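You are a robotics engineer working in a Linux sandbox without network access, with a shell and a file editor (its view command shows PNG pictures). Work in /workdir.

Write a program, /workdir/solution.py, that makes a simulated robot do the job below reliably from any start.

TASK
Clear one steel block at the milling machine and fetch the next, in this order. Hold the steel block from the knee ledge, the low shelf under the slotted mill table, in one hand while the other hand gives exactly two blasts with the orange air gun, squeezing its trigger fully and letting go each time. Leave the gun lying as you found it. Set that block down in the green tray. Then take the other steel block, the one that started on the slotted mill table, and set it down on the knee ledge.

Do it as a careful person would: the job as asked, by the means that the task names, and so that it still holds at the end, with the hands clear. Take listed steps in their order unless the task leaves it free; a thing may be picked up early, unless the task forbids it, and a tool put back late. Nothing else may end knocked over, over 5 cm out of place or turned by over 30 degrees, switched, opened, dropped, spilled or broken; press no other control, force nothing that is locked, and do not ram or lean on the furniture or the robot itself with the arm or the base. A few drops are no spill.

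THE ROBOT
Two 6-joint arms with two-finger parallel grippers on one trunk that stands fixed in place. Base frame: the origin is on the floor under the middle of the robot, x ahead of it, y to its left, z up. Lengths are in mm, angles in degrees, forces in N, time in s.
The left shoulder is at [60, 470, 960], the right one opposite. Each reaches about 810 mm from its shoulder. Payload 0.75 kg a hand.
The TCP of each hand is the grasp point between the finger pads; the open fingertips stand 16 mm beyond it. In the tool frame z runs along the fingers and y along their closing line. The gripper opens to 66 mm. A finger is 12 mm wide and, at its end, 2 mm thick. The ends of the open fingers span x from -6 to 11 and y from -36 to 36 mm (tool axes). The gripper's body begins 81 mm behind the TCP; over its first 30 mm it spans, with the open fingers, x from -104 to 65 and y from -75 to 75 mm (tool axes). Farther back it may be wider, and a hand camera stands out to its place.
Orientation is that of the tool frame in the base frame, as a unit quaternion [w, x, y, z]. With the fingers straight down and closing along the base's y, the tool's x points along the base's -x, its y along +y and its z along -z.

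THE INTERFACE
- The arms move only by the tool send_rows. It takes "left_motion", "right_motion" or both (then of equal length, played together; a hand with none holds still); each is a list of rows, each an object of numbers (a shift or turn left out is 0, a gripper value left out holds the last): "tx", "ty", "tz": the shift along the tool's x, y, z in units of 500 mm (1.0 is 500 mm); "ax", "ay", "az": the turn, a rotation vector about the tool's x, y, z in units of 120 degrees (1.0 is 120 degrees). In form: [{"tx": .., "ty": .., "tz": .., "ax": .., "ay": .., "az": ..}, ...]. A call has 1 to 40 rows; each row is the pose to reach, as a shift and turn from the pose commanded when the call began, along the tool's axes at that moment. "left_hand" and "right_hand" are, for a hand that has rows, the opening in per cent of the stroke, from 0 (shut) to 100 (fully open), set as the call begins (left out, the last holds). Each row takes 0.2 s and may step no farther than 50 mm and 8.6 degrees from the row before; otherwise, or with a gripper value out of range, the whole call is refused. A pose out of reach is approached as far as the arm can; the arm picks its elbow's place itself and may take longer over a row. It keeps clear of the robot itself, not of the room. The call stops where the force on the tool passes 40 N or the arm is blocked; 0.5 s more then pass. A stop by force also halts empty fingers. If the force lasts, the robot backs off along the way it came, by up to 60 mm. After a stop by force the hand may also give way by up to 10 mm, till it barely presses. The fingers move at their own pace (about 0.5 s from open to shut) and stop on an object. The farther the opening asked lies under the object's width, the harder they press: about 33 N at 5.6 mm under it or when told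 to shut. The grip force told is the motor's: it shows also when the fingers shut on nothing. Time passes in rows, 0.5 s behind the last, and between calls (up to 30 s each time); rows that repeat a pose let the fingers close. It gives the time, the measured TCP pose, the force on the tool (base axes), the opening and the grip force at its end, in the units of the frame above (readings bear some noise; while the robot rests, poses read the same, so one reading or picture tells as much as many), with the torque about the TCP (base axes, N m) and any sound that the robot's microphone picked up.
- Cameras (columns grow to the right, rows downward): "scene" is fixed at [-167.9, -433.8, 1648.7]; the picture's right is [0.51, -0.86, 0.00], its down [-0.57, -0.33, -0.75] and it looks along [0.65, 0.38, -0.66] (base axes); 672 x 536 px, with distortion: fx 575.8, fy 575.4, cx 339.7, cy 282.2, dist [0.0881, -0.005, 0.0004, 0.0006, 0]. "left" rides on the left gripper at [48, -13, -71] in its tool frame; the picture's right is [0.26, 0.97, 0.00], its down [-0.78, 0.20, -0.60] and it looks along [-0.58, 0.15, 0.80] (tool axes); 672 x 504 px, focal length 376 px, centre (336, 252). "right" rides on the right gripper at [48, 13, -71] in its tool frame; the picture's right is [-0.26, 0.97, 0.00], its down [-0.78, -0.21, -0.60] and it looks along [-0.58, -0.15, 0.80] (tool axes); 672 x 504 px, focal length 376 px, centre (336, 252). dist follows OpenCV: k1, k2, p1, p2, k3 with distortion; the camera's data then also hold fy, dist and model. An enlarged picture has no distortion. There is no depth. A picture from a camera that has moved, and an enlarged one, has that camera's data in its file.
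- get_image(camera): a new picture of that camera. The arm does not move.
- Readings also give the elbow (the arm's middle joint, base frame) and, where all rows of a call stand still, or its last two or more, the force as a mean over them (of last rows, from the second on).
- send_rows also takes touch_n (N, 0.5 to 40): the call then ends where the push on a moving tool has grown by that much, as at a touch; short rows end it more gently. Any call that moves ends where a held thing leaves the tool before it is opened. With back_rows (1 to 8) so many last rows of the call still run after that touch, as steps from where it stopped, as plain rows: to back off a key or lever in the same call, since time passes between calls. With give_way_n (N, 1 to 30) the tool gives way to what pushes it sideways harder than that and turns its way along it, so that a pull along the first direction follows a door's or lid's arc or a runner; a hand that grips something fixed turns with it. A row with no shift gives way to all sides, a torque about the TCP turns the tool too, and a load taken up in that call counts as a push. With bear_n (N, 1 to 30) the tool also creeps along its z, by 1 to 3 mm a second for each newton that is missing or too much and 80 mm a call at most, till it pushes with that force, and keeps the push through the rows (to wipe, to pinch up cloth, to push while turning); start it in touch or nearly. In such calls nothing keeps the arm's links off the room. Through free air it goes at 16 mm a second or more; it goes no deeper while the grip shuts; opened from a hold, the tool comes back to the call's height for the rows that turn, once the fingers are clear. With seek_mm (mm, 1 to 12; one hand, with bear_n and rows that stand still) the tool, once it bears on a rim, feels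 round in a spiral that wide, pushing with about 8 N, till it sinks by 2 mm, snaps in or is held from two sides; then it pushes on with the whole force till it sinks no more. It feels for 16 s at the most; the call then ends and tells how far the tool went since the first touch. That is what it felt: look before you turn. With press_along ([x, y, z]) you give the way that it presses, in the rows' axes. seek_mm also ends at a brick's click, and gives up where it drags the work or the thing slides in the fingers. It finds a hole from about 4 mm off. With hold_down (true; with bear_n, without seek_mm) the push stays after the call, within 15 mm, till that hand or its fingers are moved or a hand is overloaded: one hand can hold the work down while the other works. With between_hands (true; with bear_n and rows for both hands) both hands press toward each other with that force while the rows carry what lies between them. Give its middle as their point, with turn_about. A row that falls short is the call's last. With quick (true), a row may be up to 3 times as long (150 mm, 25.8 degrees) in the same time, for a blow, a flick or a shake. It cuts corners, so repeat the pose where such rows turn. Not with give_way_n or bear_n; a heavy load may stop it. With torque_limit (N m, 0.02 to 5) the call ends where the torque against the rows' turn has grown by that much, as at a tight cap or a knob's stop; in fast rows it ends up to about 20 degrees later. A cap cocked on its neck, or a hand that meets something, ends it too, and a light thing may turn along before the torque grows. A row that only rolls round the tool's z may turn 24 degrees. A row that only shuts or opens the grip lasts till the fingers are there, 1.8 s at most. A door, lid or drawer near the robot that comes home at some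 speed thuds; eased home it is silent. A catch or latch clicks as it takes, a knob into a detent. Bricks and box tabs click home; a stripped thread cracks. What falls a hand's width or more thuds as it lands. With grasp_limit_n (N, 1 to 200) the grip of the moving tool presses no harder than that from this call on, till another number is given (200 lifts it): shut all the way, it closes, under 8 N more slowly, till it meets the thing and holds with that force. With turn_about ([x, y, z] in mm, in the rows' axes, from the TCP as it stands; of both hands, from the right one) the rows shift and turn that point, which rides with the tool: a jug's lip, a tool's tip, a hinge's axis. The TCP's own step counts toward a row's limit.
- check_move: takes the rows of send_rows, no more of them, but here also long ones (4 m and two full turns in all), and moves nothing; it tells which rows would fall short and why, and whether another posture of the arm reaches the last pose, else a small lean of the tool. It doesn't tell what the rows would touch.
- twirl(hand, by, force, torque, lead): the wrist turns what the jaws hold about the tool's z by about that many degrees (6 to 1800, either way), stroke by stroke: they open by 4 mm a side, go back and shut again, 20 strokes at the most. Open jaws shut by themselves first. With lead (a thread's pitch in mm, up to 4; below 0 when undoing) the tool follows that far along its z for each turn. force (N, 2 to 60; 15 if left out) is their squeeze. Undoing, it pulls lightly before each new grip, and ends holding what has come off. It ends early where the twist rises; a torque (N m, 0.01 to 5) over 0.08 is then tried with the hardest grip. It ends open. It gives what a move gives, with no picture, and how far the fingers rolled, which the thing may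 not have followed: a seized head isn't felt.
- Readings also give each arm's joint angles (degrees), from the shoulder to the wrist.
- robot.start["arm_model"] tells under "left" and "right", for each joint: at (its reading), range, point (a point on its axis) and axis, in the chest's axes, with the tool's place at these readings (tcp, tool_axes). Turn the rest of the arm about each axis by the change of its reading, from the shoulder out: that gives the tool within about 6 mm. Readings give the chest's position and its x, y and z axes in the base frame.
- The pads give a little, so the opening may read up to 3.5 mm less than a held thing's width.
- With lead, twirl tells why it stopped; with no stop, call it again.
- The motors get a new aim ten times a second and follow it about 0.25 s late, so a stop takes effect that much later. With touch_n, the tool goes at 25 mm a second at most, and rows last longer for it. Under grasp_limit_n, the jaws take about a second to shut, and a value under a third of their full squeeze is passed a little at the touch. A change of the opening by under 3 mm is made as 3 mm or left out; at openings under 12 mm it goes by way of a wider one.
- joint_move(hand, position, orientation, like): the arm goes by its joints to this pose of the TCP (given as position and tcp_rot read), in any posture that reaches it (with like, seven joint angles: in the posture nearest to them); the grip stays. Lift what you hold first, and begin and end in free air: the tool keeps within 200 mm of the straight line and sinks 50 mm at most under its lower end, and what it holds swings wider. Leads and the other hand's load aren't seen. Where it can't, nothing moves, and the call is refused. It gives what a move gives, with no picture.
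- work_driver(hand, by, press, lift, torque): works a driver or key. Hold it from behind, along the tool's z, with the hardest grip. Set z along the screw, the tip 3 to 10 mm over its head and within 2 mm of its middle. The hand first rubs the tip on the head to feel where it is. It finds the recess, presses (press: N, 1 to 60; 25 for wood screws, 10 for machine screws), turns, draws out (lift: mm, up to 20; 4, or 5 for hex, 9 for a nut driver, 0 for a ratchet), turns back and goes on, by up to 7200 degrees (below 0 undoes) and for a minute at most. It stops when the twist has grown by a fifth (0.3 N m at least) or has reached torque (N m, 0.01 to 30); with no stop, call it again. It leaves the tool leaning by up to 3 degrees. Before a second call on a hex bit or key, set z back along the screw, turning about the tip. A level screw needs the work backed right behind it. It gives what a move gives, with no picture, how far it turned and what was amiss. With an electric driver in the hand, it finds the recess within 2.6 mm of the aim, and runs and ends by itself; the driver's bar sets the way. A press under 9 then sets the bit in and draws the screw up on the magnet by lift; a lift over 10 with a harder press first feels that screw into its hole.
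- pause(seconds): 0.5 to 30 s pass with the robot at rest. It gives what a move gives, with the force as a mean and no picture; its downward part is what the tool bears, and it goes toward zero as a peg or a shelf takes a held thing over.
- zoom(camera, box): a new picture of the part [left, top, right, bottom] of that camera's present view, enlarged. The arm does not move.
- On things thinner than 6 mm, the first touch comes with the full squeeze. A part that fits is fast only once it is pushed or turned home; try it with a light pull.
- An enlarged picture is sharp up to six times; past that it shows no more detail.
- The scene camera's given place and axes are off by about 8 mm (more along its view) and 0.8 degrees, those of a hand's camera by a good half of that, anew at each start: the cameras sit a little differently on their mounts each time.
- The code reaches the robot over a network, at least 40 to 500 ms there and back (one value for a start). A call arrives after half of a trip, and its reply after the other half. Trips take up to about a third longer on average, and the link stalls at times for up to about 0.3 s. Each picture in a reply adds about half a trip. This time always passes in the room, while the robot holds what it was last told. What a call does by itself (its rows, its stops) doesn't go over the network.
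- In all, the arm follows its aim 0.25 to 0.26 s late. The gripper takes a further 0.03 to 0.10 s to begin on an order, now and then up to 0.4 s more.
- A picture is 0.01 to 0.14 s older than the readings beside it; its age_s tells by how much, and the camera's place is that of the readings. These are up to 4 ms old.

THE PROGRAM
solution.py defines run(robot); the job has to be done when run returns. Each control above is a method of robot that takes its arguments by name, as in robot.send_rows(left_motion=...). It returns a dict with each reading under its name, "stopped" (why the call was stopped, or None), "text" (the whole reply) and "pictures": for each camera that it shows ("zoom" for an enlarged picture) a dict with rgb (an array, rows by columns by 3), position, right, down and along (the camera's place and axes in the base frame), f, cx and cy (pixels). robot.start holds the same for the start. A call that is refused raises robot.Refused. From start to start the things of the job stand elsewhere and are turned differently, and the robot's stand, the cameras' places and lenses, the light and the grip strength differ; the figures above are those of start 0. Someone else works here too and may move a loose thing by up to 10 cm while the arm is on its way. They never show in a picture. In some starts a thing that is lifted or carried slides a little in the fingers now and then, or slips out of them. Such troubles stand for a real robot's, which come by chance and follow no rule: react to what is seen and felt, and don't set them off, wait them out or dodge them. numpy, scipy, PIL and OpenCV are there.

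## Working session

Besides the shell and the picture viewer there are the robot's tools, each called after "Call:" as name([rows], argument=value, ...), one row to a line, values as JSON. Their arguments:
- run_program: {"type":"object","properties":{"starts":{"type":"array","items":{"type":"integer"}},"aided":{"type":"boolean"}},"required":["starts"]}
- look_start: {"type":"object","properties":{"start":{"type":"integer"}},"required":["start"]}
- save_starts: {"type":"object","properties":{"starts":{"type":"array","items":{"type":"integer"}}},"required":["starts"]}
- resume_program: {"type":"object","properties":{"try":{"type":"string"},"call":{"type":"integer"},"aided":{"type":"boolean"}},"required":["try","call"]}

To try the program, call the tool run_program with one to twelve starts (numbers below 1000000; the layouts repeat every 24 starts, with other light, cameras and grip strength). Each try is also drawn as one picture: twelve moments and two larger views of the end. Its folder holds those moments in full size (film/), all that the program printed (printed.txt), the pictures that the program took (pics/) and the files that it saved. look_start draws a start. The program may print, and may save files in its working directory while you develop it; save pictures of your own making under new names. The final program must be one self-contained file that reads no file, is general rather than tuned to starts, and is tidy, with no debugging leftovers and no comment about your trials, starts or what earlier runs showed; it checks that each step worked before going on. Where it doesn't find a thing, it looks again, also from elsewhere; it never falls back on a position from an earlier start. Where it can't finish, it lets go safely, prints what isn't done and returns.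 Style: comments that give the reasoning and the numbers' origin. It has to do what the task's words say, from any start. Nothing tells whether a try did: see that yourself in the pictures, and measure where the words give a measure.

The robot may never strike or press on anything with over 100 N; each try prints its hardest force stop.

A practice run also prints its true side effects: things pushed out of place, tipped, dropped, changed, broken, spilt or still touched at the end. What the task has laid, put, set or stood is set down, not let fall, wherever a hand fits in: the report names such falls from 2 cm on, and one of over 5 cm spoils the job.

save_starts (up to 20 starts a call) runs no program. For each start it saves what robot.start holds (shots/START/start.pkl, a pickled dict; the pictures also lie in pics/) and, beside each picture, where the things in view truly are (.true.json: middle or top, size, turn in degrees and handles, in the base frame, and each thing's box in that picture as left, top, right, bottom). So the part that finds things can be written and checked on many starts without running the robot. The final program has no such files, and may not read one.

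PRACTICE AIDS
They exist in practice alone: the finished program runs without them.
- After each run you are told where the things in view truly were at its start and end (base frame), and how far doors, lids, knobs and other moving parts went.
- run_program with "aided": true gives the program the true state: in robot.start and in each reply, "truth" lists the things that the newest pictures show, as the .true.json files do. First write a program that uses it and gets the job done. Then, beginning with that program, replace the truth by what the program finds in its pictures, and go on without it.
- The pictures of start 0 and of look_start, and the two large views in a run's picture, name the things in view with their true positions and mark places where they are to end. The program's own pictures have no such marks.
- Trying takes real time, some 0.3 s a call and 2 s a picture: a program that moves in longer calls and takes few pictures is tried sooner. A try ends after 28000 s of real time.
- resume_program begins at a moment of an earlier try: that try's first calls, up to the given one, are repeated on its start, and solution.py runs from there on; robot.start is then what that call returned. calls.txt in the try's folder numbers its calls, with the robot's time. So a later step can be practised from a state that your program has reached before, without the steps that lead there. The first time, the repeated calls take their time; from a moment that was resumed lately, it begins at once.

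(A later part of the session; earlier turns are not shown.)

Call:
run_program(starts=[436,437,438,439,440,441,442,443,444,445,446,447])

```text
start 436: the program ran to its end; ended at 363 s after 123 calls; force stops 0; side effects: none; picture: runs/038_start436/film.png
truly, at the start (base frame, mm): half-chamfered steel block middle [443.0, 78.0, 746.0], turned 85.0 degrees; orange air gun trigger middle [417.0, -134.0, 738.0], turned to -0.0 degrees (shut 0.0, open 14.0); green tray top [560.0, 205.0, 942.0], turned -91.0 degrees; raw steel block middle [557.0, -283.0, 958.0], turned 3.0 degrees; mill knee ledge top [400.0, -75.0, 728.0], turned -90.0 degrees; spindle middle [625.0, -70.0, 1168.0], turned to 0.0 degrees (shut 0.0, open 360.0); quill lock lever middle [593.0, -198.0, 1332.0], turned to 0.0 degrees (shut 0.0, open 80.0); green tray middle [560.0, 205.0, 954.0], turned -90.0 degrees; table lock lever middle [470.0, 65.0, 815.0], turned to 0.0 degrees (shut 0.0, open 70.0); quill middle [625.0, -70.0, 1292.0], slid to -0.0 (shut 0.0, open 60.0); saddle lock lever middle [463.0, -272.0, 805.0], turned to 0.0 degrees (shut 0.0, open 70.0); mill table middle [599.0, -46.0, 911.0], slid to 0.0 (shut -60.0, open 60.0); air blow gun middle [402.0, -101.0, 739.0], turned -94.0 degrees; flat file middle [631.0, -476.0, 947.0], turned -94.0 degrees
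truly, at the end (base frame, mm): half-chamfered steel block middle [563.0, 202.0, 962.0], turned 90.0 degrees; orange air gun trigger middle [416.0, -138.0, 738.0], turned to -0.0 degrees (shut 0.0, open 14.0); green tray top [560.0, 205.0, 942.0], turned -91.0 degrees; raw steel block middle [396.0, 64.0, 746.0], turned 30.0 degrees; mill knee ledge top [400.0, -75.0, 728.0], turned -90.0 degrees; flat file middle [631.0, -476.0, 947.0], turned -94.0 degrees; green tray middle [560.0, 205.0, 954.0], turned -90.0 degrees; saddle lock lever middle [463.0, -272.0, 805.0], turned to 0.0 degrees (shut 0.0, open 70.0); right table handwheel middle [578.0, -586.0, 858.0], turned to 0.0 degrees (shut 0.0, open 360.0); quill lock lever middle [593.0, -198.0, 1332.0], turned to 0.0 degrees (shut 0.0, open 80.0)
truly, parts that move: orange air gun trigger turns from 0 (shut) to 14 (open) degrees: -0 at the start, -0 to 14 on the way, -0 at the end; spindle turns from 0 (shut) to 360 (open) degrees: 0 at the start, 0 to 0 on the way, 0 at the end; quill lock lever turns from 0 (shut) to 80 (open) degrees: 0 at the start, 0 to 0 on the way, 0 at the end; table lock lever turns from 0 (shut) to 70 (open) degrees: 0 at the start, 0 to 0 on the way, 0 at the end; quill slides from 0 (shut) to 60 (open) mm: -0 at the start, -0 to -0 on the way, -0 at the end; saddle lock lever turns from 0 (shut) to 70 (open) degrees: 0 at the start, 0 to 0 on the way, 0 at the end; mill table slides from -60 (shut) to 60 (open) mm: 0 at the start, 0 to 0 on the way, 0 at the end; left table handwheel turns from 0 (shut) to 360 (open) degrees: 0 at the start, 0 to 0 on the way, 0 at the end
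Done.

start 437: the program ran to its end; ended at 407 s after 128 calls; force stops 0; side effects: none; picture: runs/038_start437/film.png
truly, at the start (base frame, mm): half-chamfered steel block middle [406.0, 71.0, 746.0], turned -16.0 degrees; orange air gun trigger middle [417.0, -134.0, 738.0], turned to -0.0 degrees (shut 0.0, open 14.0); green tray top [560.0, 206.0, 942.0], turned -91.0 degrees; raw steel block middle [555.0, -390.0, 958.0], turned -178.0 degrees; mill knee ledge top [400.0, -75.0, 728.0], turned -90.0 degrees; left table handwheel middle [558.0, 486.0, 873.0], turned to 0.0 degrees (shut 0.0, open 360.0); mains switch middle [458.0, -125.0, 1422.0], turned to 90.0 degrees (shut 0.0, open 90.0); spindle middle [625.0, -70.0, 1168.0], turned to 0.0 degrees (shut 0.0, open 360.0); green tray middle [560.0, 206.0, 954.0], turned -90.0 degrees; quill lock lever middle [593.0, -198.0, 1332.0], turned to 0.0 degrees (shut 0.0, open 80.0); saddle lock lever middle [463.0, -272.0, 805.0], turned to 0.0 degrees (shut 0.0, open 70.0); quill middle [625.0, -70.0, 1292.0], slid to -0.0 (shut 0.0, open 60.0); speed dial middle [458.0, -125.0, 1475.0], turned to 0.0 degrees (shut -50.0, open 50.0); mill table middle [599.0, -46.0, 911.0], slid to 0.0 (shut -60.0, open 60.0); air blow gun middle [402.0, -101.0, 739.0], turned -94.0 degrees; flat file middle [631.0, -476.0, 947.0], turned -94.0 degrees
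truly, at the end (base frame, mm): half-chamfered steel block middle [567.0, 207.0, 962.0], turned -1.0 degrees; orange air gun trigger middle [414.0, -138.0, 738.0], turned to -0.0 degrees (shut 0.0, open 14.0); green tray top [560.0, 206.0, 942.0], turned -91.0 degrees; raw steel block middle [393.0, 63.0, 746.0], turned -158.0 degrees; mill knee ledge top [400.0, -75.0, 728.0], turned -90.0 degrees; flat file middle [631.0, -476.0, 947.0], turned -94.0 degrees; left table handwheel middle [558.0, 486.0, 873.0], turned to 0.0 degrees (shut 0.0, open 360.0); green tray middle [560.0, 206.0, 954.0], turned -90.0 degrees; saddle lock lever middle [463.0, -272.0, 805.0], turned to 0.0 degrees (shut 0.0, open 70.0); right table handwheel middle [578.0, -586.0, 858.0], turned to 0.0 degrees (shut 0.0, open 360.0); quill lock lever middle [593.0, -198.0, 1332.0], turned to 0.0 degrees (shut 0.0, open 80.0)
truly, parts that move: orange air gun trigger turns from 0 (shut) to 14 (open) degrees: -0 at the start, -0 to 14 on the way, -0 at the end; left table handwheel turns from 0 (shut) to 360 (open) degrees: 0 at the start, 0 to 0 on the way, 0 at the end; mains switch turns from 0 (shut) to 90 (open) degrees: 90 at the start, 90 to 90 on the way, 90 at the end; spindle turns from 0 (shut) to 360 (open) degrees: 0 at the start, 0 to 0 on the way, 0 at the end; quill lock lever turns from 0 (shut) to 80 (open) degrees: 0 at the start, 0 to 0 on the way, 0 at the end; saddle lock lever turns from 0 (shut) to 70 (open) degrees: 0 at the start, 0 to 0 on the way, 0 at the end; quill slides from 0 (shut) to 60 (open) mm: -0 at the start, -0 to -0 on the way, -0 at the end; speed dial turns from -50 (shut) to 50 (open) degrees: 0 at the start, 0 to 0 on the way, 0 at the end
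Done.

start 438: the program ran to its end; ended at 417 s after 136 calls; force stops 0; side effects: none; picture: runs/038_start438/film.png
truly, at the start (base frame, mm): half-chamfered steel block middle [378.0, 72.0, 746.0], turned -21.0 degrees; orange air gun trigger middle [417.0, -134.0, 738.0], turned to -0.0 degrees (shut 0.0, open 14.0); green tray top [560.0, 205.0, 942.0], turned -91.0 degrees; raw steel block middle [556.0, -238.0, 958.0], turned 9.0 degrees; mill knee ledge top [400.0, -75.0, 728.0], turned -90.0 degrees; spindle middle [625.0, -70.0, 1168.0], turned to 0.0 degrees (shut 0.0, open 360.0); green tray middle [560.0, 205.0, 954.0], turned -90.0 degrees; table lock lever middle [470.0, 65.0, 815.0], turned to 0.0 degrees (shut 0.0, open 70.0); quill middle [625.0, -70.0, 1292.0], slid to -0.0 (shut 0.0, open 60.0); saddle lock lever middle [463.0, -272.0, 805.0], turned to 0.0 degrees (shut 0.0, open 70.0); mill table middle [599.0, -46.0, 911.0], slid to 0.0 (shut -60.0, open 60.0); air blow gun middle [402.0, -101.0, 739.0], turned -94.0 degrees; flat file middle [631.0, -476.0, 947.0], turned -94.0 degrees
truly, at the end (base frame, mm): half-chamfered steel block middle [567.0, 204.0, 962.0], turned -1.0 degrees; orange air gun trigger middle [417.0, -137.0, 738.0], turned to -0.0 degrees (shut 0.0, open 14.0); green tray top [560.0, 205.0, 942.0], turned -91.0 degrees; raw steel block middle [394.0, 64.0, 746.0], turned 30.0 degrees; mill knee ledge top [400.0, -75.0, 728.0], turned -90.0 degrees; flat file middle [631.0, -476.0, 947.0], turned -94.0 degrees; green tray middle [560.0, 205.0, 954.0], turned -90.0 degrees; saddle lock lever middle [463.0, -272.0, 805.0], turned to 0.0 degrees (shut 0.0, open 70.0); right table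 handwheel middle [578.0, -586.0, 858.0], turned to 0.0 degrees (shut 0.0, open 360.0)
truly, parts that move: orange air gun trigger turns from 0 (shut) to 14 (open) degrees: -0 at the start, -0 to 14 on the way, -0 at the end; spindle turns from 0 (shut) to 360 (open) degrees: 0 at the start, 0 to 0 on the way, 0 at the end; table lock lever turns from 0 (shut) to 70 (open) degrees: 0 at the start, 0 to 0 on the way, 0 at the end; quill slides from 0 (shut) to 60 (open) mm: -0 at the start, -0 to -0 on the way, -0 at the end; saddle lock lever turns from 0 (shut) to 70 (open) degrees: 0 at the start, 0 to 0 on the way, 0 at the end; mill table slides from -60 (shut) to 60 (open) mm: 0 at the start, 0 to 0 on the way, 0 at the end; left table handwheel turns from 0 (shut) to 360 (open) degrees: 0 at the start, 0 to 0 on the way, 0 at the end; right table handwheel turns from 0 (shut) to 360 (open) degrees: 0 at the start, 0 to 0 on the way, 0 at the end
the left arm stopped in row 2 (left hand): the held thing left the tool; the commanded pose is now the measured one
the block from the ledge is not in the left hand
Done.

start 439: the program ran to its end; ended at 433 s after 142 calls; force stops 1, the hardest at 40 N; side effects: none; picture: runs/038_start439/film.png
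truly, at the start (base frame, mm): half-chamfered steel block middle [385.0, -25.0, 746.0], turned -74.0 degrees; orange air gun trigger middle [417.0, -234.0, 738.0], turned to -0.0 degrees (shut 0.0, open 14.0); green tray top [560.0, 106.0, 942.0], turned -91.0 degrees; raw steel block middle [623.0, -333.0, 958.0], turned -55.0 degrees; mill knee ledge top [400.0, -175.0, 728.0], turned -90.0 degrees; flat file middle [631.0, -576.0, 947.0], turned -94.0 degrees; left table handwheel middle [558.0, 386.0, 873.0], turned to 0.0 degrees (shut 0.0, open 360.0); quill lock lever middle [593.0, -298.0, 1332.0], turned to 0.0 degrees (shut 0.0, open 80.0); saddle lock lever middle [463.0, -372.0, 805.0], turned to 0.0 degrees (shut 0.0, open 70.0); spindle middle [625.0, -170.0, 1168.0], turned to 0.0 degrees (shut 0.0, open 360.0); mains switch middle [458.0, -225.0, 1422.0], turned to 90.0 degrees (shut 0.0, open 90.0); quill middle [625.0, -170.0, 1292.0], slid to -0.0 (shut 0.0, open 60.0); mill table middle [599.0, -146.0, 911.0], slid to 0.0 (shut -60.0, open 60.0); air blow gun middle [402.0, -201.0, 739.0], turned -94.0 degrees; green tray middle [560.0, 106.0, 954.0], turned -90.0 degrees; right table handwheel middle [578.0, -686.0, 858.0], turned to 0.0 degrees (shut 0.0, open 360.0)
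truly, at the end (base frame, mm): half-chamfered steel block middle [560.0, 104.0, 962.0], turned -110.0 degrees; orange air gun trigger middle [416.0, -237.0, 738.0], turned to -0.0 degrees (shut 0.0, open 14.0); green tray top [560.0, 106.0, 942.0], turned -91.0 degrees; raw steel block middle [626.0, -332.0, 958.0], turned -61.0 degrees; mill knee ledge top [400.0, -175.0, 728.0], turned -90.0 degrees; flat file middle [631.0, -576.0, 947.0], turned -94.0 degrees; left table handwheel middle [558.0, 386.0, 873.0], turned to 0.0 degrees (shut 0.0, open 360.0); saddle lock lever middle [463.0, -372.0, 805.0], turned to 0.0 degrees (shut 0.0, open 70.0); quill lock lever middle [593.0, -298.0, 1332.0], turned to 0.0 degrees (shut 0.0, open 80.0); mains switch middle [458.0, -225.0, 1422.0], turned to 90.0 degrees (shut 0.0, open 90.0); spindle middle [625.0, -170.0, 1168.0], turned to 0.0 degrees (shut 0.0, open 360.0); green tray middle [560.0, 106.0, 954.0], turned -90.0 degrees
truly, parts that move: orange air gun trigger turns from 0 (shut) to 14 (open) degrees: -0 at the start, -0 to 14 on the way, -0 at the end; left table handwheel turns from 0 (shut) to 360 (open) degrees: 0 at the start, 0 to 0 on the way, 0 at the end; quill lock lever turns from 0 (shut) to 80 (open) degrees: 0 at the start, 0 to 0 on the way, 0 at the end; saddle lock lever turns from 0 (shut) to 70 (open) degrees: 0 at the start, 0 to 0 on the way, 0 at the end; spindle turns from 0 (shut) to 360 (open) degrees: 0 at the start, 0 to 0 on the way, 0 at the end; mains switch turns from 0 (shut) to 90 (open) degrees: 90 at the start, 90 to 90 on the way, 90 at the end; quill slides from 0 (shut) to 60 (open) mm: -0 at the start, -0 to -0 on the way, -0 at the end; mill table slides from -60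 (shut) to 60 (open) mm: 0 at the start, 0 to 0 on the way, 0 at the end
no clear way for the block from the table
no clear way for the block from the table
no clear way for the block from the table
no clear way for the block from the table
no clear way for the block from the table
no clear way for the block from the table
no clear way for the block from the table
no clear way for the block from the table
Not done: setting the block from the table on the ledge; making sure that the air gun lies as it was found

start 440: the program ran to its end; ended at 444 s after 145 calls; force stops 0; side effects: none; picture: runs/038_start440/film.png
truly, at the start (base frame, mm): half-chamfered steel block middle [467.0, 20.0, 746.0], turned 178.0 degrees; orange air gun trigger middle [467.0, -184.0, 738.0], turned to -0.0 degrees (shut 0.0, open 14.0); green tray top [610.0, 156.0, 942.0], turned -91.0 degrees; raw steel block middle [617.0, -328.0, 958.0], turned -43.0 degrees; mill knee ledge top [450.0, -125.0, 728.0], turned -90.0 degrees; spindle middle [675.0, -120.0, 1168.0], turned to 0.0 degrees (shut 0.0, open 360.0); green tray middle [610.0, 156.0, 954.0], turned -90.0 degrees; table lock lever middle [520.0, 15.0, 815.0], turned to 0.0 degrees (shut 0.0, open 70.0); saddle lock lever middle [513.0, -322.0, 805.0], turned to 0.0 degrees (shut 0.0, open 70.0); air blow gun middle [452.0, -151.0, 739.0], turned -94.0 degrees; quill middle [675.0, -120.0, 1292.0], slid to -0.0 (shut 0.0, open 60.0); mill table middle [649.0, -96.0, 911.0], slid to 0.0 (shut -60.0, open 60.0)
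truly, at the end (base frame, mm): half-chamfered steel block middle [613.0, 155.0, 962.0], turned 160.0 degrees; orange air gun trigger middle [466.0, -189.0, 738.0], turned to -0.0 degrees (shut 0.0, open 14.0); green tray top [610.0, 156.0, 942.0], turned -91.0 degrees; raw steel block middle [452.0, 15.0, 746.0], turned 31.0 degrees; mill knee ledge top [450.0, -125.0, 728.0], turned -90.0 degrees; flat file middle [681.0, -526.0, 947.0], turned -94.0 degrees; saddle lock lever middle [513.0, -322.0, 805.0], turned to 0.0 degrees (shut 0.0, open 70.0)
truly, parts that move: orange air gun trigger turns from 0 (shut) to 14 (open) degrees: -0 at the start, -0 to 14 on the way, -0 at the end; spindle turns from 0 (shut) to 360 (open) degrees: 0 at the start, 0 to 0 on the way, 0 at the end; table lock lever turns from 0 (shut) to 70 (open) degrees: 0 at the start, 0 to 0 on the way, 0 at the end; saddle lock lever turns from 0 (shut) to 70 (open) degrees: 0 at the start, 0 to 0 on the way, 0 at the end; quill slides from 0 (shut) to 60 (open) mm: -0 at the start, -0 to -0 on the way, -0 at the end; mill table slides from -60 (shut) to 60 (open) mm: 0 at the start, 0 to 0 on the way, 0 at the end; left table handwheel turns from 0 (shut) to 360 (open) degrees: 0 at the start, 0 to 0 on the way, 0 at the end; cross feed handwheel turns from 0 (shut) to 360 (open) degrees: 0 at the start, 0 to 0 on the way, 0 at the end
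the right arm stopped in row 10 (right hand): the held thing left the tool; the commanded pose is now the measured one
the block from the table is not in the right hand
Done.

start 441: the program ran to its end; ended at 362 s after 133 calls; force stops 0; side effects: none; picture: runs/038_start441/film.png
truly, at the start (base frame, mm): half-chamfered steel block middle [402.0, 79.0, 746.0], turned -93.0 degrees; orange air gun trigger middle [417.0, -134.0, 738.0], turned to -0.0 degrees (shut 0.0, open 14.0); green tray top [560.0, 206.0, 942.0], turned -91.0 degrees; raw steel block middle [625.0, -307.0, 958.0], turned 59.0 degrees; mill knee ledge top [400.0, -75.0, 728.0], turned -90.0 degrees; green tray middle [560.0, 206.0, 954.0], turned -90.0 degrees; spindle middle [625.0, -70.0, 1168.0], turned to 0.0 degrees (shut 0.0, open 360.0); table lock lever middle [470.0, 65.0, 815.0], turned to 0.0 degrees (shut 0.0, open 70.0); saddle lock lever middle [463.0, -272.0, 805.0], turned to 0.0 degrees (shut 0.0, open 70.0); quill middle [625.0, -70.0, 1292.0], slid to -0.0 (shut 0.0, open 60.0); air blow gun middle [402.0, -101.0, 739.0], turned -94.0 degrees; mill table middle [599.0, -46.0, 911.0], slid to 0.0 (shut -60.0, open 60.0); flat file middle [631.0, -476.0, 947.0], turned -94.0 degrees
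truly, at the end (base frame, mm): half-chamfered steel block middle [563.0, 198.0, 962.0], turned -92.0 degrees; orange air gun trigger middle [415.0, -138.0, 738.0], turned to -0.0 degrees (shut 0.0, open 14.0); green tray top [560.0, 206.0, 942.0], turned -91.0 degrees; raw steel block middle [394.0, 63.0, 746.0], turned 109.0 degrees; mill knee ledge top [400.0, -75.0, 728.0], turned -90.0 degrees; flat file middle [631.0, -476.0, 947.0], turned -94.0 degrees; green tray middle [560.0, 206.0, 954.0], turned -90.0 degrees; saddle lock lever middle [463.0, -272.0, 805.0], turned to 0.0 degrees (shut 0.0, open 70.0); right table handwheel middle [578.0, -586.0, 858.0], turned to 0.0 degrees (shut 0.0, open 360.0)
truly, parts that move: orange air gun trigger turns from 0 (shut) to 14 (open) degrees: -0 at the start, -0 to 14 on the way, -0 at the end; spindle turns from 0 (shut) to 360 (open) degrees: 0 at the start, 0 to 0 on the way, 0 at the end; table lock lever turns from 0 (shut) to 70 (open) degrees: 0 at the start, 0 to 0 on the way, 0 at the end; saddle lock lever turns from 0 (shut) to 70 (open) degrees: 0 at the start, 0 to 0 on the way, 0 at the end; quill slides from 0 (shut) to 60 (open) mm: -0 at the start, -0 to -0 on the way, -0 at the end; mill table slides from -60 (shut) to 60 (open) mm: 0 at the start, 0 to 0 on the way, 0 at the end; left table handwheel turns from 0 (shut) to 360 (open) degrees: 0 at the start, 0 to 0 on the way, 0 at the end; right table handwheel turns from 0 (shut) to 360 (open) degrees: 0 at the start, 0 to 0 on the way, 0 at the end
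Done.

start 442: the program ran to its end; ended at 456 s after 143 calls; force stops 0; side effects: none; picture: runs/038_start442/film.png
truly, at the start (base frame, mm): half-chamfered steel block middle [424.0, 71.0, 746.0], turned 65.0 degrees; orange air gun trigger middle [417.0, -134.0, 738.0], turned to -0.0 degrees (shut 0.0, open 14.0); green tray top [560.0, 205.0, 942.0], turned -91.0 degrees; raw steel block middle [505.0, -262.0, 958.0], turned 150.0 degrees; mill knee ledge top [400.0, -75.0, 728.0], turned -90.0 degrees; spindle middle [625.0, -70.0, 1168.0], turned to 0.0 degrees (shut 0.0, open 360.0); green tray middle [560.0, 205.0, 954.0], turned -90.0 degrees; table lock lever middle [470.0, 65.0, 815.0], turned to 0.0 degrees (shut 0.0, open 70.0); saddle lock lever middle [463.0, -272.0, 805.0], turned to 0.0 degrees (shut 0.0, open 70.0); quill middle [625.0, -70.0, 1292.0], slid to -0.0 (shut 0.0, open 60.0); mill table middle [599.0, -46.0, 911.0], slid to 0.0 (shut -60.0, open 60.0); air blow gun middle [402.0, -101.0, 739.0], turned -94.0 degrees; flat file middle [631.0, -476.0, 947.0], turned -94.0 degrees
truly, at the end (base frame, mm): half-chamfered steel block middle [569.0, 204.0, 962.0], turned 89.0 degrees; orange air gun trigger middle [414.0, -196.0, 738.0], turned to -0.0 degrees (shut 0.0, open 14.0); green tray top [560.0, 205.0, 942.0], turned -91.0 degrees; raw steel block middle [395.0, 13.0, 746.0], turned -160.0 degrees; mill knee ledge top [400.0, -75.0, 728.0], turned -90.0 degrees; flat file middle [631.0, -476.0, 947.0], turned -94.0 degrees; green tray middle [560.0, 205.0, 954.0], turned -90.0 degrees; saddle lock lever middle [463.0, -272.0, 805.0], turned to 0.0 degrees (shut 0.0, open 70.0); right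 table handwheel middle [578.0, -586.0, 858.0], turned to 0.0 degrees (shut 0.0, open 360.0)
truly, parts that move: orange air gun trigger turns from 0 (shut) to 14 (open) degrees: -0 at the start, -0 to 14 on the way, -0 at the end; spindle turns from 0 (shut) to 360 (open) degrees: 0 at the start, 0 to 0 on the way, 0 at the end; table lock lever turns from 0 (shut) to 70 (open) degrees: 0 at the start, 0 to 0 on the way, 0 at the end; saddle lock lever turns from 0 (shut) to 70 (open) degrees: 0 at the start, 0 to 0 on the way, 0 at the end; quill slides from 0 (shut) to 60 (open) mm: -0 at the start, -0 to -0 on the way, -0 at the end; mill table slides from -60 (shut) to 60 (open) mm: 0 at the start, 0 to 0 on the way, 0 at the end; left table handwheel turns from 0 (shut) to 360 (open) degrees: 0 at the start, 0 to 0 on the way, 0 at the end; right table handwheel turns from 0 (shut) to 360 (open) degrees: 0 at the start, 0 to 0 on the way, 0 at the end
the air gun is not where it was thought to be
Done.

start 443: the program ran to its end; ended at 382 s after 132 calls; force stops 0; side effects: none; picture: runs/038_start443/film.png
truly, at the start (base frame, mm): half-chamfered steel block middle [392.0, 65.0, 746.0], turned -76.0 degrees; orange air gun trigger middle [417.0, -134.0, 738.0], turned to -0.0 degrees (shut 0.0, open 14.0); green tray top [560.0, 205.0, 942.0], turned -91.0 degrees; raw steel block middle [625.0, -391.0, 958.0], turned -173.0 degrees; mill knee ledge top [400.0, -75.0, 728.0], turned -90.0 degrees; green tray middle [560.0, 205.0, 954.0], turned -90.0 degrees; quill lock lever middle [593.0, -198.0, 1332.0], turned to 0.0 degrees (shut 0.0, open 80.0); table lock lever middle [470.0, 65.0, 815.0], turned to 0.0 degrees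 (shut 0.0, open 70.0); spindle middle [625.0, -70.0, 1168.0], turned to 0.0 degrees (shut 0.0, open 360.0); mill table middle [599.0, -46.0, 911.0], slid to 0.0 (shut -60.0, open 60.0); quill middle [625.0, -70.0, 1292.0], slid to -0.0 (shut 0.0, open 60.0); saddle lock lever middle [463.0, -272.0, 805.0], turned to 0.0 degrees (shut 0.0, open 70.0); flat file middle [631.0, -476.0, 947.0], turned -94.0 degrees
truly, at the end (base frame, mm): half-chamfered steel block middle [567.0, 203.0, 962.0], turned -91.0 degrees; orange air gun trigger middle [416.0, -136.0, 738.0], turned to -0.0 degrees (shut 0.0, open 14.0); green tray top [560.0, 205.0, 942.0], turned -91.0 degrees; flat file middle [631.0, -476.0, 947.0], turned -94.0 degrees; left table handwheel middle [558.0, 485.0, 873.0], turned to 0.0 degrees (shut 0.0, open 360.0); green tray middle [560.0, 205.0, 954.0], turned -90.0 degrees; saddle lock lever middle [463.0, -272.0, 805.0], turned to 0.0 degrees (shut 0.0, open 70.0); right table handwheel middle [578.0, -586.0, 858.0], turned to 0.0 degrees (shut 0.0, open 360.0); quill lock lever middle [593.0, -198.0, 1332.0], turned to 0.0 degrees (shut 0.0, open 80.0)
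truly, parts that move: orange air gun trigger turns from 0 (shut) to 14 (open) degrees: -0 at the start, -0 to 14 on the way, -0 at the end; quill lock lever turns from 0 (shut) to 80 (open) degrees: 0 at the start, 0 to 0 on the way, 0 at the end; table lock lever turns from 0 (shut) to 70 (open) degrees: 0 at the start, 0 to 0 on the way, 0 at the end; spindle turns from 0 (shut) to 360 (open) degrees: 0 at the start, 0 to 0 on the way, 0 at the end; mill table slides from -60 (shut) to 60 (open) mm: 0 at the start, 0 to 0 on the way, 0 at the end; quill slides from 0 (shut) to 60 (open) mm: -0 at the start, -0 to -0 on the way, -0 at the end; saddle lock lever turns from 0 (shut) to 70 (open) degrees: 0 at the start, 0 to 0 on the way, 0 at the end; left table handwheel turns from 0 (shut) to 360 (open) degrees: 0 at the start, 0 to 0 on the way, 0 at the end
Done.

start 444: the program ran to its end; ended at 402 s after 132 calls; force stops 0; side effects: none; picture: runs/038_start444/film.png
truly, at the start (base frame, mm): half-chamfered steel block middle [386.0, 72.0, 746.0], turned 179.0 degrees; orange air gun trigger middle [417.0, -134.0, 738.0], turned to -0.0 degrees (shut 0.0, open 14.0); green tray top [560.0, 205.0, 942.0], turned -91.0 degrees; raw steel block middle [505.0, -307.0, 958.0], turned -38.0 degrees; mill knee ledge top [400.0, -75.0, 728.0], turned -90.0 degrees; mains switch middle [458.0, -125.0, 1422.0], turned to 90.0 degrees (shut 0.0, open 90.0); quill lock lever middle [593.0, -198.0, 1332.0], turned to 0.0 degrees (shut 0.0, open 80.0); green tray middle [560.0, 205.0, 954.0], turned -90.0 degrees; table lock lever middle [470.0, 65.0, 815.0], turned to 0.0 degrees (shut 0.0, open 70.0); spindle middle [625.0, -70.0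, 1168.0], turned to 0.0 degrees (shut 0.0, open 360.0); quill middle [625.0, -70.0, 1292.0], slid to -0.0 (shut 0.0, open 60.0); mill table middle [599.0, -46.0, 911.0], slid to 0.0 (shut -60.0, open 60.0); saddle lock lever middle [463.0, -272.0, 805.0], turned to 0.0 degrees (shut 0.0, open 70.0); flat file middle [631.0, -476.0, 947.0], turned -94.0 degrees; air blow gun middle [402.0, -101.0, 739.0], turned -94.0 degrees
truly, at the end (base frame, mm): half-chamfered steel block middle [561.0, 201.0, 962.0], turned 180.0 degrees; orange air gun trigger middle [415.0, -139.0, 738.0], turned to -0.0 degrees (shut 0.0, open 14.0); green tray top [560.0, 205.0, 942.0], turned -91.0 degrees; raw steel block middle [401.0, 65.0, 746.0], turned 31.0 degrees; flat file middle [631.0, -476.0, 947.0], turned -94.0 degrees; left table handwheel middle [558.0, 485.0, 873.0], turned to 0.0 degrees (shut 0.0, open 360.0); green tray middle [560.0, 205.0, 954.0], turned -90.0 degrees; saddle lock lever middle [463.0, -272.0, 805.0], turned to 0.0 degrees (shut 0.0, open 70.0); right table handwheel middle [578.0, -586.0, 858.0], turned to 0.0 degrees (shut 0.0, open 360.0); quill lock lever middle [593.0, -198.0, 1332.0], turned to 0.0 degrees (shut 0.0, open 80.0)
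truly, parts that move: orange air gun trigger turns from 0 (shut) to 14 (open) degrees: -0 at the start, -0 to 14 on the way, -0 at the end; mains switch turns from 0 (shut) to 90 (open) degrees: 90 at the start, 90 to 90 on the way, 90 at the end; quill lock lever turns from 0 (shut) to 80 (open) degrees: 0 at the start, 0 to 0 on the way, 0 at the end; table lock lever turns from 0 (shut) to 70 (open) degrees: 0 at the start, 0 to 0 on the way, 0 at the end; spindle turns from 0 (shut) to 360 (open) degrees: 0 at the start, 0 to 0 on the way, 0 at the end; quill slides from 0 (shut) to 60 (open) mm: -0 at the start, -0 to -0 on the way, -0 at the end; mill table slides from -60 (shut) to 60 (open) mm: 0 at the start, 0 to 0 on the way, 0 at the end; saddle lock lever turns from 0 (shut) to 70 (open) degrees: 0 at the start, 0 to 0 on the way, 0 at the end
Done.

start 445: the program ran to its end; ended at 397 s after 134 calls; force stops 0; side effects: none; picture: runs/038_start445/film.png
truly, at the start (base frame, mm): half-chamfered steel block middle [411.0, 64.0, 746.0], turned -175.0 degrees; orange air gun trigger middle [417.0, -134.0, 738.0], turned to -0.0 degrees (shut 0.0, open 14.0); green tray top [560.0, 205.0, 942.0], turned -91.0 degrees; raw steel block middle [506.0, -275.0, 958.0], turned -46.0 degrees; mill knee ledge top [400.0, -75.0, 728.0], turned -90.0 degrees; spindle middle [625.0, -70.0, 1168.0], turned to 0.0 degrees (shut 0.0, open 360.0); green tray middle [560.0, 205.0, 954.0], turned -90.0 degrees; table lock lever middle [470.0, 65.0, 815.0], turned to 0.0 degrees (shut 0.0, open 70.0); saddle lock lever middle [463.0, -272.0, 805.0], turned to 0.0 degrees (shut 0.0, open 70.0); quill middle [625.0, -70.0, 1292.0],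 slid to -0.0 (shut 0.0, open 60.0); mill table middle [599.0, -46.0, 911.0], slid to 0.0 (shut -60.0, open 60.0); air blow gun middle [402.0, -101.0, 739.0], turned -94.0 degrees; flat file middle [631.0, -476.0, 947.0], turned -94.0 degrees
truly, at the end (base frame, mm): half-chamfered steel block middle [566.0, 208.0, 962.0], turned 179.0 degrees; orange air gun trigger middle [417.0, -139.0, 738.0], turned to -0.0 degrees (shut 0.0, open 14.0); green tray top [560.0, 205.0, 942.0], turned -91.0 degrees; raw steel block middle [384.0, 64.0, 746.0], turned 41.0 degrees; mill knee ledge top [400.0, -75.0, 728.0], turned -90.0 degrees; flat file middle [631.0, -476.0, 947.0], turned -94.0 degrees; green tray middle [560.0, 205.0, 954.0], turned -90.0 degrees; saddle lock lever middle [463.0, -272.0, 805.0], turned to 0.0 degrees (shut 0.0, open 70.0); right table handwheel middle [578.0, -586.0, 858.0], turned to 0.0 degrees (shut 0.0, open 360.0)
truly, parts that move: orange air gun trigger turns from 0 (shut) to 14 (open) degrees: -0 at the start, -0 to 14 on the way, -0 at the end; spindle turns from 0 (shut) to 360 (open) degrees: 0 at the start, 0 to 0 on the way, 0 at the end; table lock lever turns from 0 (shut) to 70 (open) degrees: 0 at the start, 0 to 0 on the way, 0 at the end; saddle lock lever turns from 0 (shut) to 70 (open) degrees: 0 at the start, 0 to 0 on the way, 0 at the end; quill slides from 0 (shut) to 60 (open) mm: -0 at the start, -0 to -0 on the way, -0 at the end; mill table slides from -60 (shut) to 60 (open) mm: 0 at the start, 0 to 0 on the way, 0 at the end; left table handwheel turns from 0 (shut) to 360 (open) degrees: 0 at the start, 0 to 0 on the way, 0 at the end; right table handwheel turns from 0 (shut) to 360 (open) degrees: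 0 at the start, 0 to 0 on the way, 0 at the end
Done.

start 446: the program ran to its end; ended at 353 s after 128 calls; force stops 0; side effects: none; picture: runs/038_start446/film.png
truly, at the start (base frame, mm): half-chamfered steel block middle [425.0, 25.0, 746.0], turned -176.0 degrees; orange air gun trigger middle [467.0, -184.0, 738.0], turned to -0.0 degrees (shut 0.0, open 14.0); green tray top [610.0, 156.0, 942.0], turned -91.0 degrees; raw steel block middle [550.0, -406.0, 958.0], turned 104.0 degrees; mill knee ledge top [450.0, -125.0, 728.0], turned -90.0 degrees; green tray middle [610.0, 156.0, 954.0], turned -90.0 degrees; table lock lever middle [520.0, 15.0, 815.0], turned to 0.0 degrees (shut 0.0, open 70.0); quill lock lever middle [643.0, -248.0, 1332.0], turned to 0.0 degrees (shut 0.0, open 80.0); spindle middle [675.0, -120.0, 1168.0], turned to 0.0 degrees (shut 0.0, open 360.0); saddle lock lever middle [513.0, -322.0, 805.0], turned to 0.0 degrees (shut 0.0, open 70.0); quill middle [675.0, -120.0, 1292.0], slid to -0.0 (shut 0.0, open 60.0); mill table middle [649.0, -96.0, 911.0], slid to 0.0 (shut -60.0, open 60.0); air blow gun middle [452.0, -151.0, 739.0], turned -94.0 degrees
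truly, at the end (base frame, mm): half-chamfered steel block middle [614.0, 156.0, 962.0], turned 170.0 degrees; orange air gun trigger middle [466.0, -187.0, 738.0], turned to -0.0 degrees (shut 0.0, open 14.0); green tray top [610.0, 156.0, 942.0], turned -91.0 degrees; raw steel block middle [447.0, 15.0, 746.0], turned -150.0 degrees; mill knee ledge top [450.0, -125.0, 728.0], turned -90.0 degrees; flat file middle [681.0, -526.0, 947.0], turned -94.0 degrees; left table handwheel middle [608.0, 436.0, 873.0], turned to 0.0 degrees (shut 0.0, open 360.0); saddle lock lever middle [513.0, -322.0, 805.0], turned to 0.0 degrees (shut 0.0, open 70.0); quill lock lever middle [643.0, -248.0, 1332.0], turned to 0.0 degrees (shut 0.0, open 80.0); green tray middle [610.0, 156.0, 954.0], turned -90.0 degrees
truly, parts that move: orange air gun trigger turns from 0 (shut) to 14 (open) degrees: -0 at the start, -0 to 14 on the way, -0 at the end; table lock lever turns from 0 (shut) to 70 (open) degrees: 0 at the start, 0 to 0 on the way, 0 at the end; quill lock lever turns from 0 (shut) to 80 (open) degrees: 0 at the start, 0 to 0 on the way, 0 at the end; spindle turns from 0 (shut) to 360 (open) degrees: 0 at the start, 0 to 0 on the way, 0 at the end; saddle lock lever turns from 0 (shut) to 70 (open) degrees: 0 at the start, 0 to 0 on the way, 0 at the end; quill slides from 0 (shut) to 60 (open) mm: -0 at the start, -0 to -0 on the way, -0 at the end; mill table slides from -60 (shut) to 60 (open) mm: 0 at the start, 0 to 0 on the way, 0 at the end; left table handwheel turns from 0 (shut) to 360 (open) degrees: 0 at the start, 0 to 0 on the way, 0 at the end
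Done.

start 447: the program ran to its end; ended at 401 s after 125 calls; force stops 0; side effects: none; picture: runs/038_start447/film.png
truly, at the start (base frame, mm): half-chamfered steel block middle [388.0, 72.0, 746.0], turned -154.0 degrees; orange air gun trigger middle [417.0, -134.0, 738.0], turned to -0.0 degrees (shut 0.0, open 14.0); green tray top [560.0, 206.0, 942.0], turned -91.0 degrees; raw steel block middle [560.0, -299.0, 958.0], turned -127.0 degrees; mill knee ledge top [400.0, -75.0, 728.0], turned -90.0 degrees; mains switch middle [458.0, -125.0, 1422.0], turned to 90.0 degrees (shut 0.0, open 90.0); table lock lever middle [470.0, 65.0, 815.0], turned to 0.0 degrees (shut 0.0, open 70.0); green tray middle [560.0, 206.0, 954.0], turned -90.0 degrees; spindle middle [625.0, -70.0, 1168.0], turned to 0.0 degrees (shut 0.0, open 360.0); quill lock lever middle [593.0, -198.0, 1332.0], turned to 0.0 degrees (shut 0.0, open 80.0); saddle lock lever middle [463.0, -272.0, 805.0], turned to 0.0 degrees (shut 0.0, open 70.0); mill table middle [599.0, -46.0, 911.0], slid to 0.0 (shut -60.0, open 60.0); quill middle [625.0, -70.0, 1292.0], slid to -0.0 (shut 0.0, open 60.0); air blow gun middle [402.0, -101.0, 739.0], turned -94.0 degrees; flat file middle [631.0, -476.0, 947.0], turned -94.0 degrees
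truly, at the end (base frame, mm): half-chamfered steel block middle [562.0, 205.0, 962.0], turned 180.0 degrees; orange air gun trigger middle [414.0, -138.0, 738.0], turned to -0.0 degrees (shut 0.0, open 14.0); green tray top [560.0, 206.0, 942.0], turned -91.0 degrees; raw steel block middle [396.0, 67.0, 746.0], turned -60.0 degrees; mill knee ledge top [400.0, -75.0, 728.0], turned -90.0 degrees; flat file middle [631.0, -476.0, 947.0], turned -94.0 degrees; left table handwheel middle [558.0, 486.0, 873.0], turned to 0.0 degrees (shut 0.0, open 360.0); green tray middle [560.0, 206.0, 954.0], turned -90.0 degrees; saddle lock lever middle [463.0, -272.0, 805.0], turned to 0.0 degrees (shut 0.0, open 70.0); right table handwheel middle [578.0, -586.0, 858.0], turned to 0.0 degrees (shut 0.0, open 360.0); quill lock lever middle [593.0, -198.0, 1332.0], turned to 0.0 degrees (shut 0.0, open 80.0)
truly, parts that move: orange air gun trigger turns from 0 (shut) to 14 (open) degrees: -0 at the start, -0 to 14 on the way, -0 at the end; mains switch turns from 0 (shut) to 90 (open) degrees: 90 at the start, 90 to 90 on the way, 90 at the end; table lock lever turns from 0 (shut) to 70 (open) degrees: 0 at the start, 0 to 0 on the way, 0 at the end; spindle turns from 0 (shut) to 360 (open) degrees: 0 at the start, 0 to 0 on the way, 0 at the end; quill lock lever turns from 0 (shut) to 80 (open) degrees: 0 at the start, 0 to 0 on the way, 0 at the end; saddle lock lever turns from 0 (shut) to 70 (open) degrees: 0 at the start, 0 to 0 on the way, 0 at the end; mill table slides from -60 (shut) to 60 (open) mm: 0 at the start, 0 to 0 on the way, 0 at the end; quill slides from 0 (shut) to 60 (open) mm: -0 at the start, -0 to -0 on the way, -0 at the end
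Done.
```

```bash
cd /workdir && ls && ls runs | tail -30 && wc -l src/*.py
```

```text
anchor.py
ba.py
build.sh
cal0.py
clampv.py
cloud.py
core.py
dev.py
diag1.py
ed.py
errfit.py
exp1.py
exp2.py
fmap.py
fmap2.py
fmap3.py
fmap4.py
fmap5.py
fmap6.py
fr.py
fr2.py
fr3.py
gunpose.py
kin.py
lg.py
m_.py
my
pics
plan_test.py
rect.py
runs
sfm.py
shots
sim.py
sim2.py
sim3.py
sim4.py
solution.py
src
start0
summ.py
t1.py
t10.py
t11.py
t12.py
t13.py
t14.py
t15.py
t16.py
t2.py
t3.py
t4.py
t5.py
t6.py
t7.py
t8.py
t9.py
tri.py
032_start403
033_start424
033_start425
033_start426
033_start427
033_start428
033_start429
033_start430
033_start431
033_start432
033_start433
033_start434
033_start435
034_start431
035_start431
036_start431
037_start413
037_start419
038_start436
038_start437
038_start438
038_start439
038_start440
038_start441
038_start442
038_start443
038_start444
038_start445
038_start446
038_start447
  306 src/a_geometry.py
  130 src/b_views.py
  145 src/c_scene.py
  144 src/d_find.py
  655 src/e_job.py
   32 src/z_aided.py
   30 src/z_log.py
 1442 total
```

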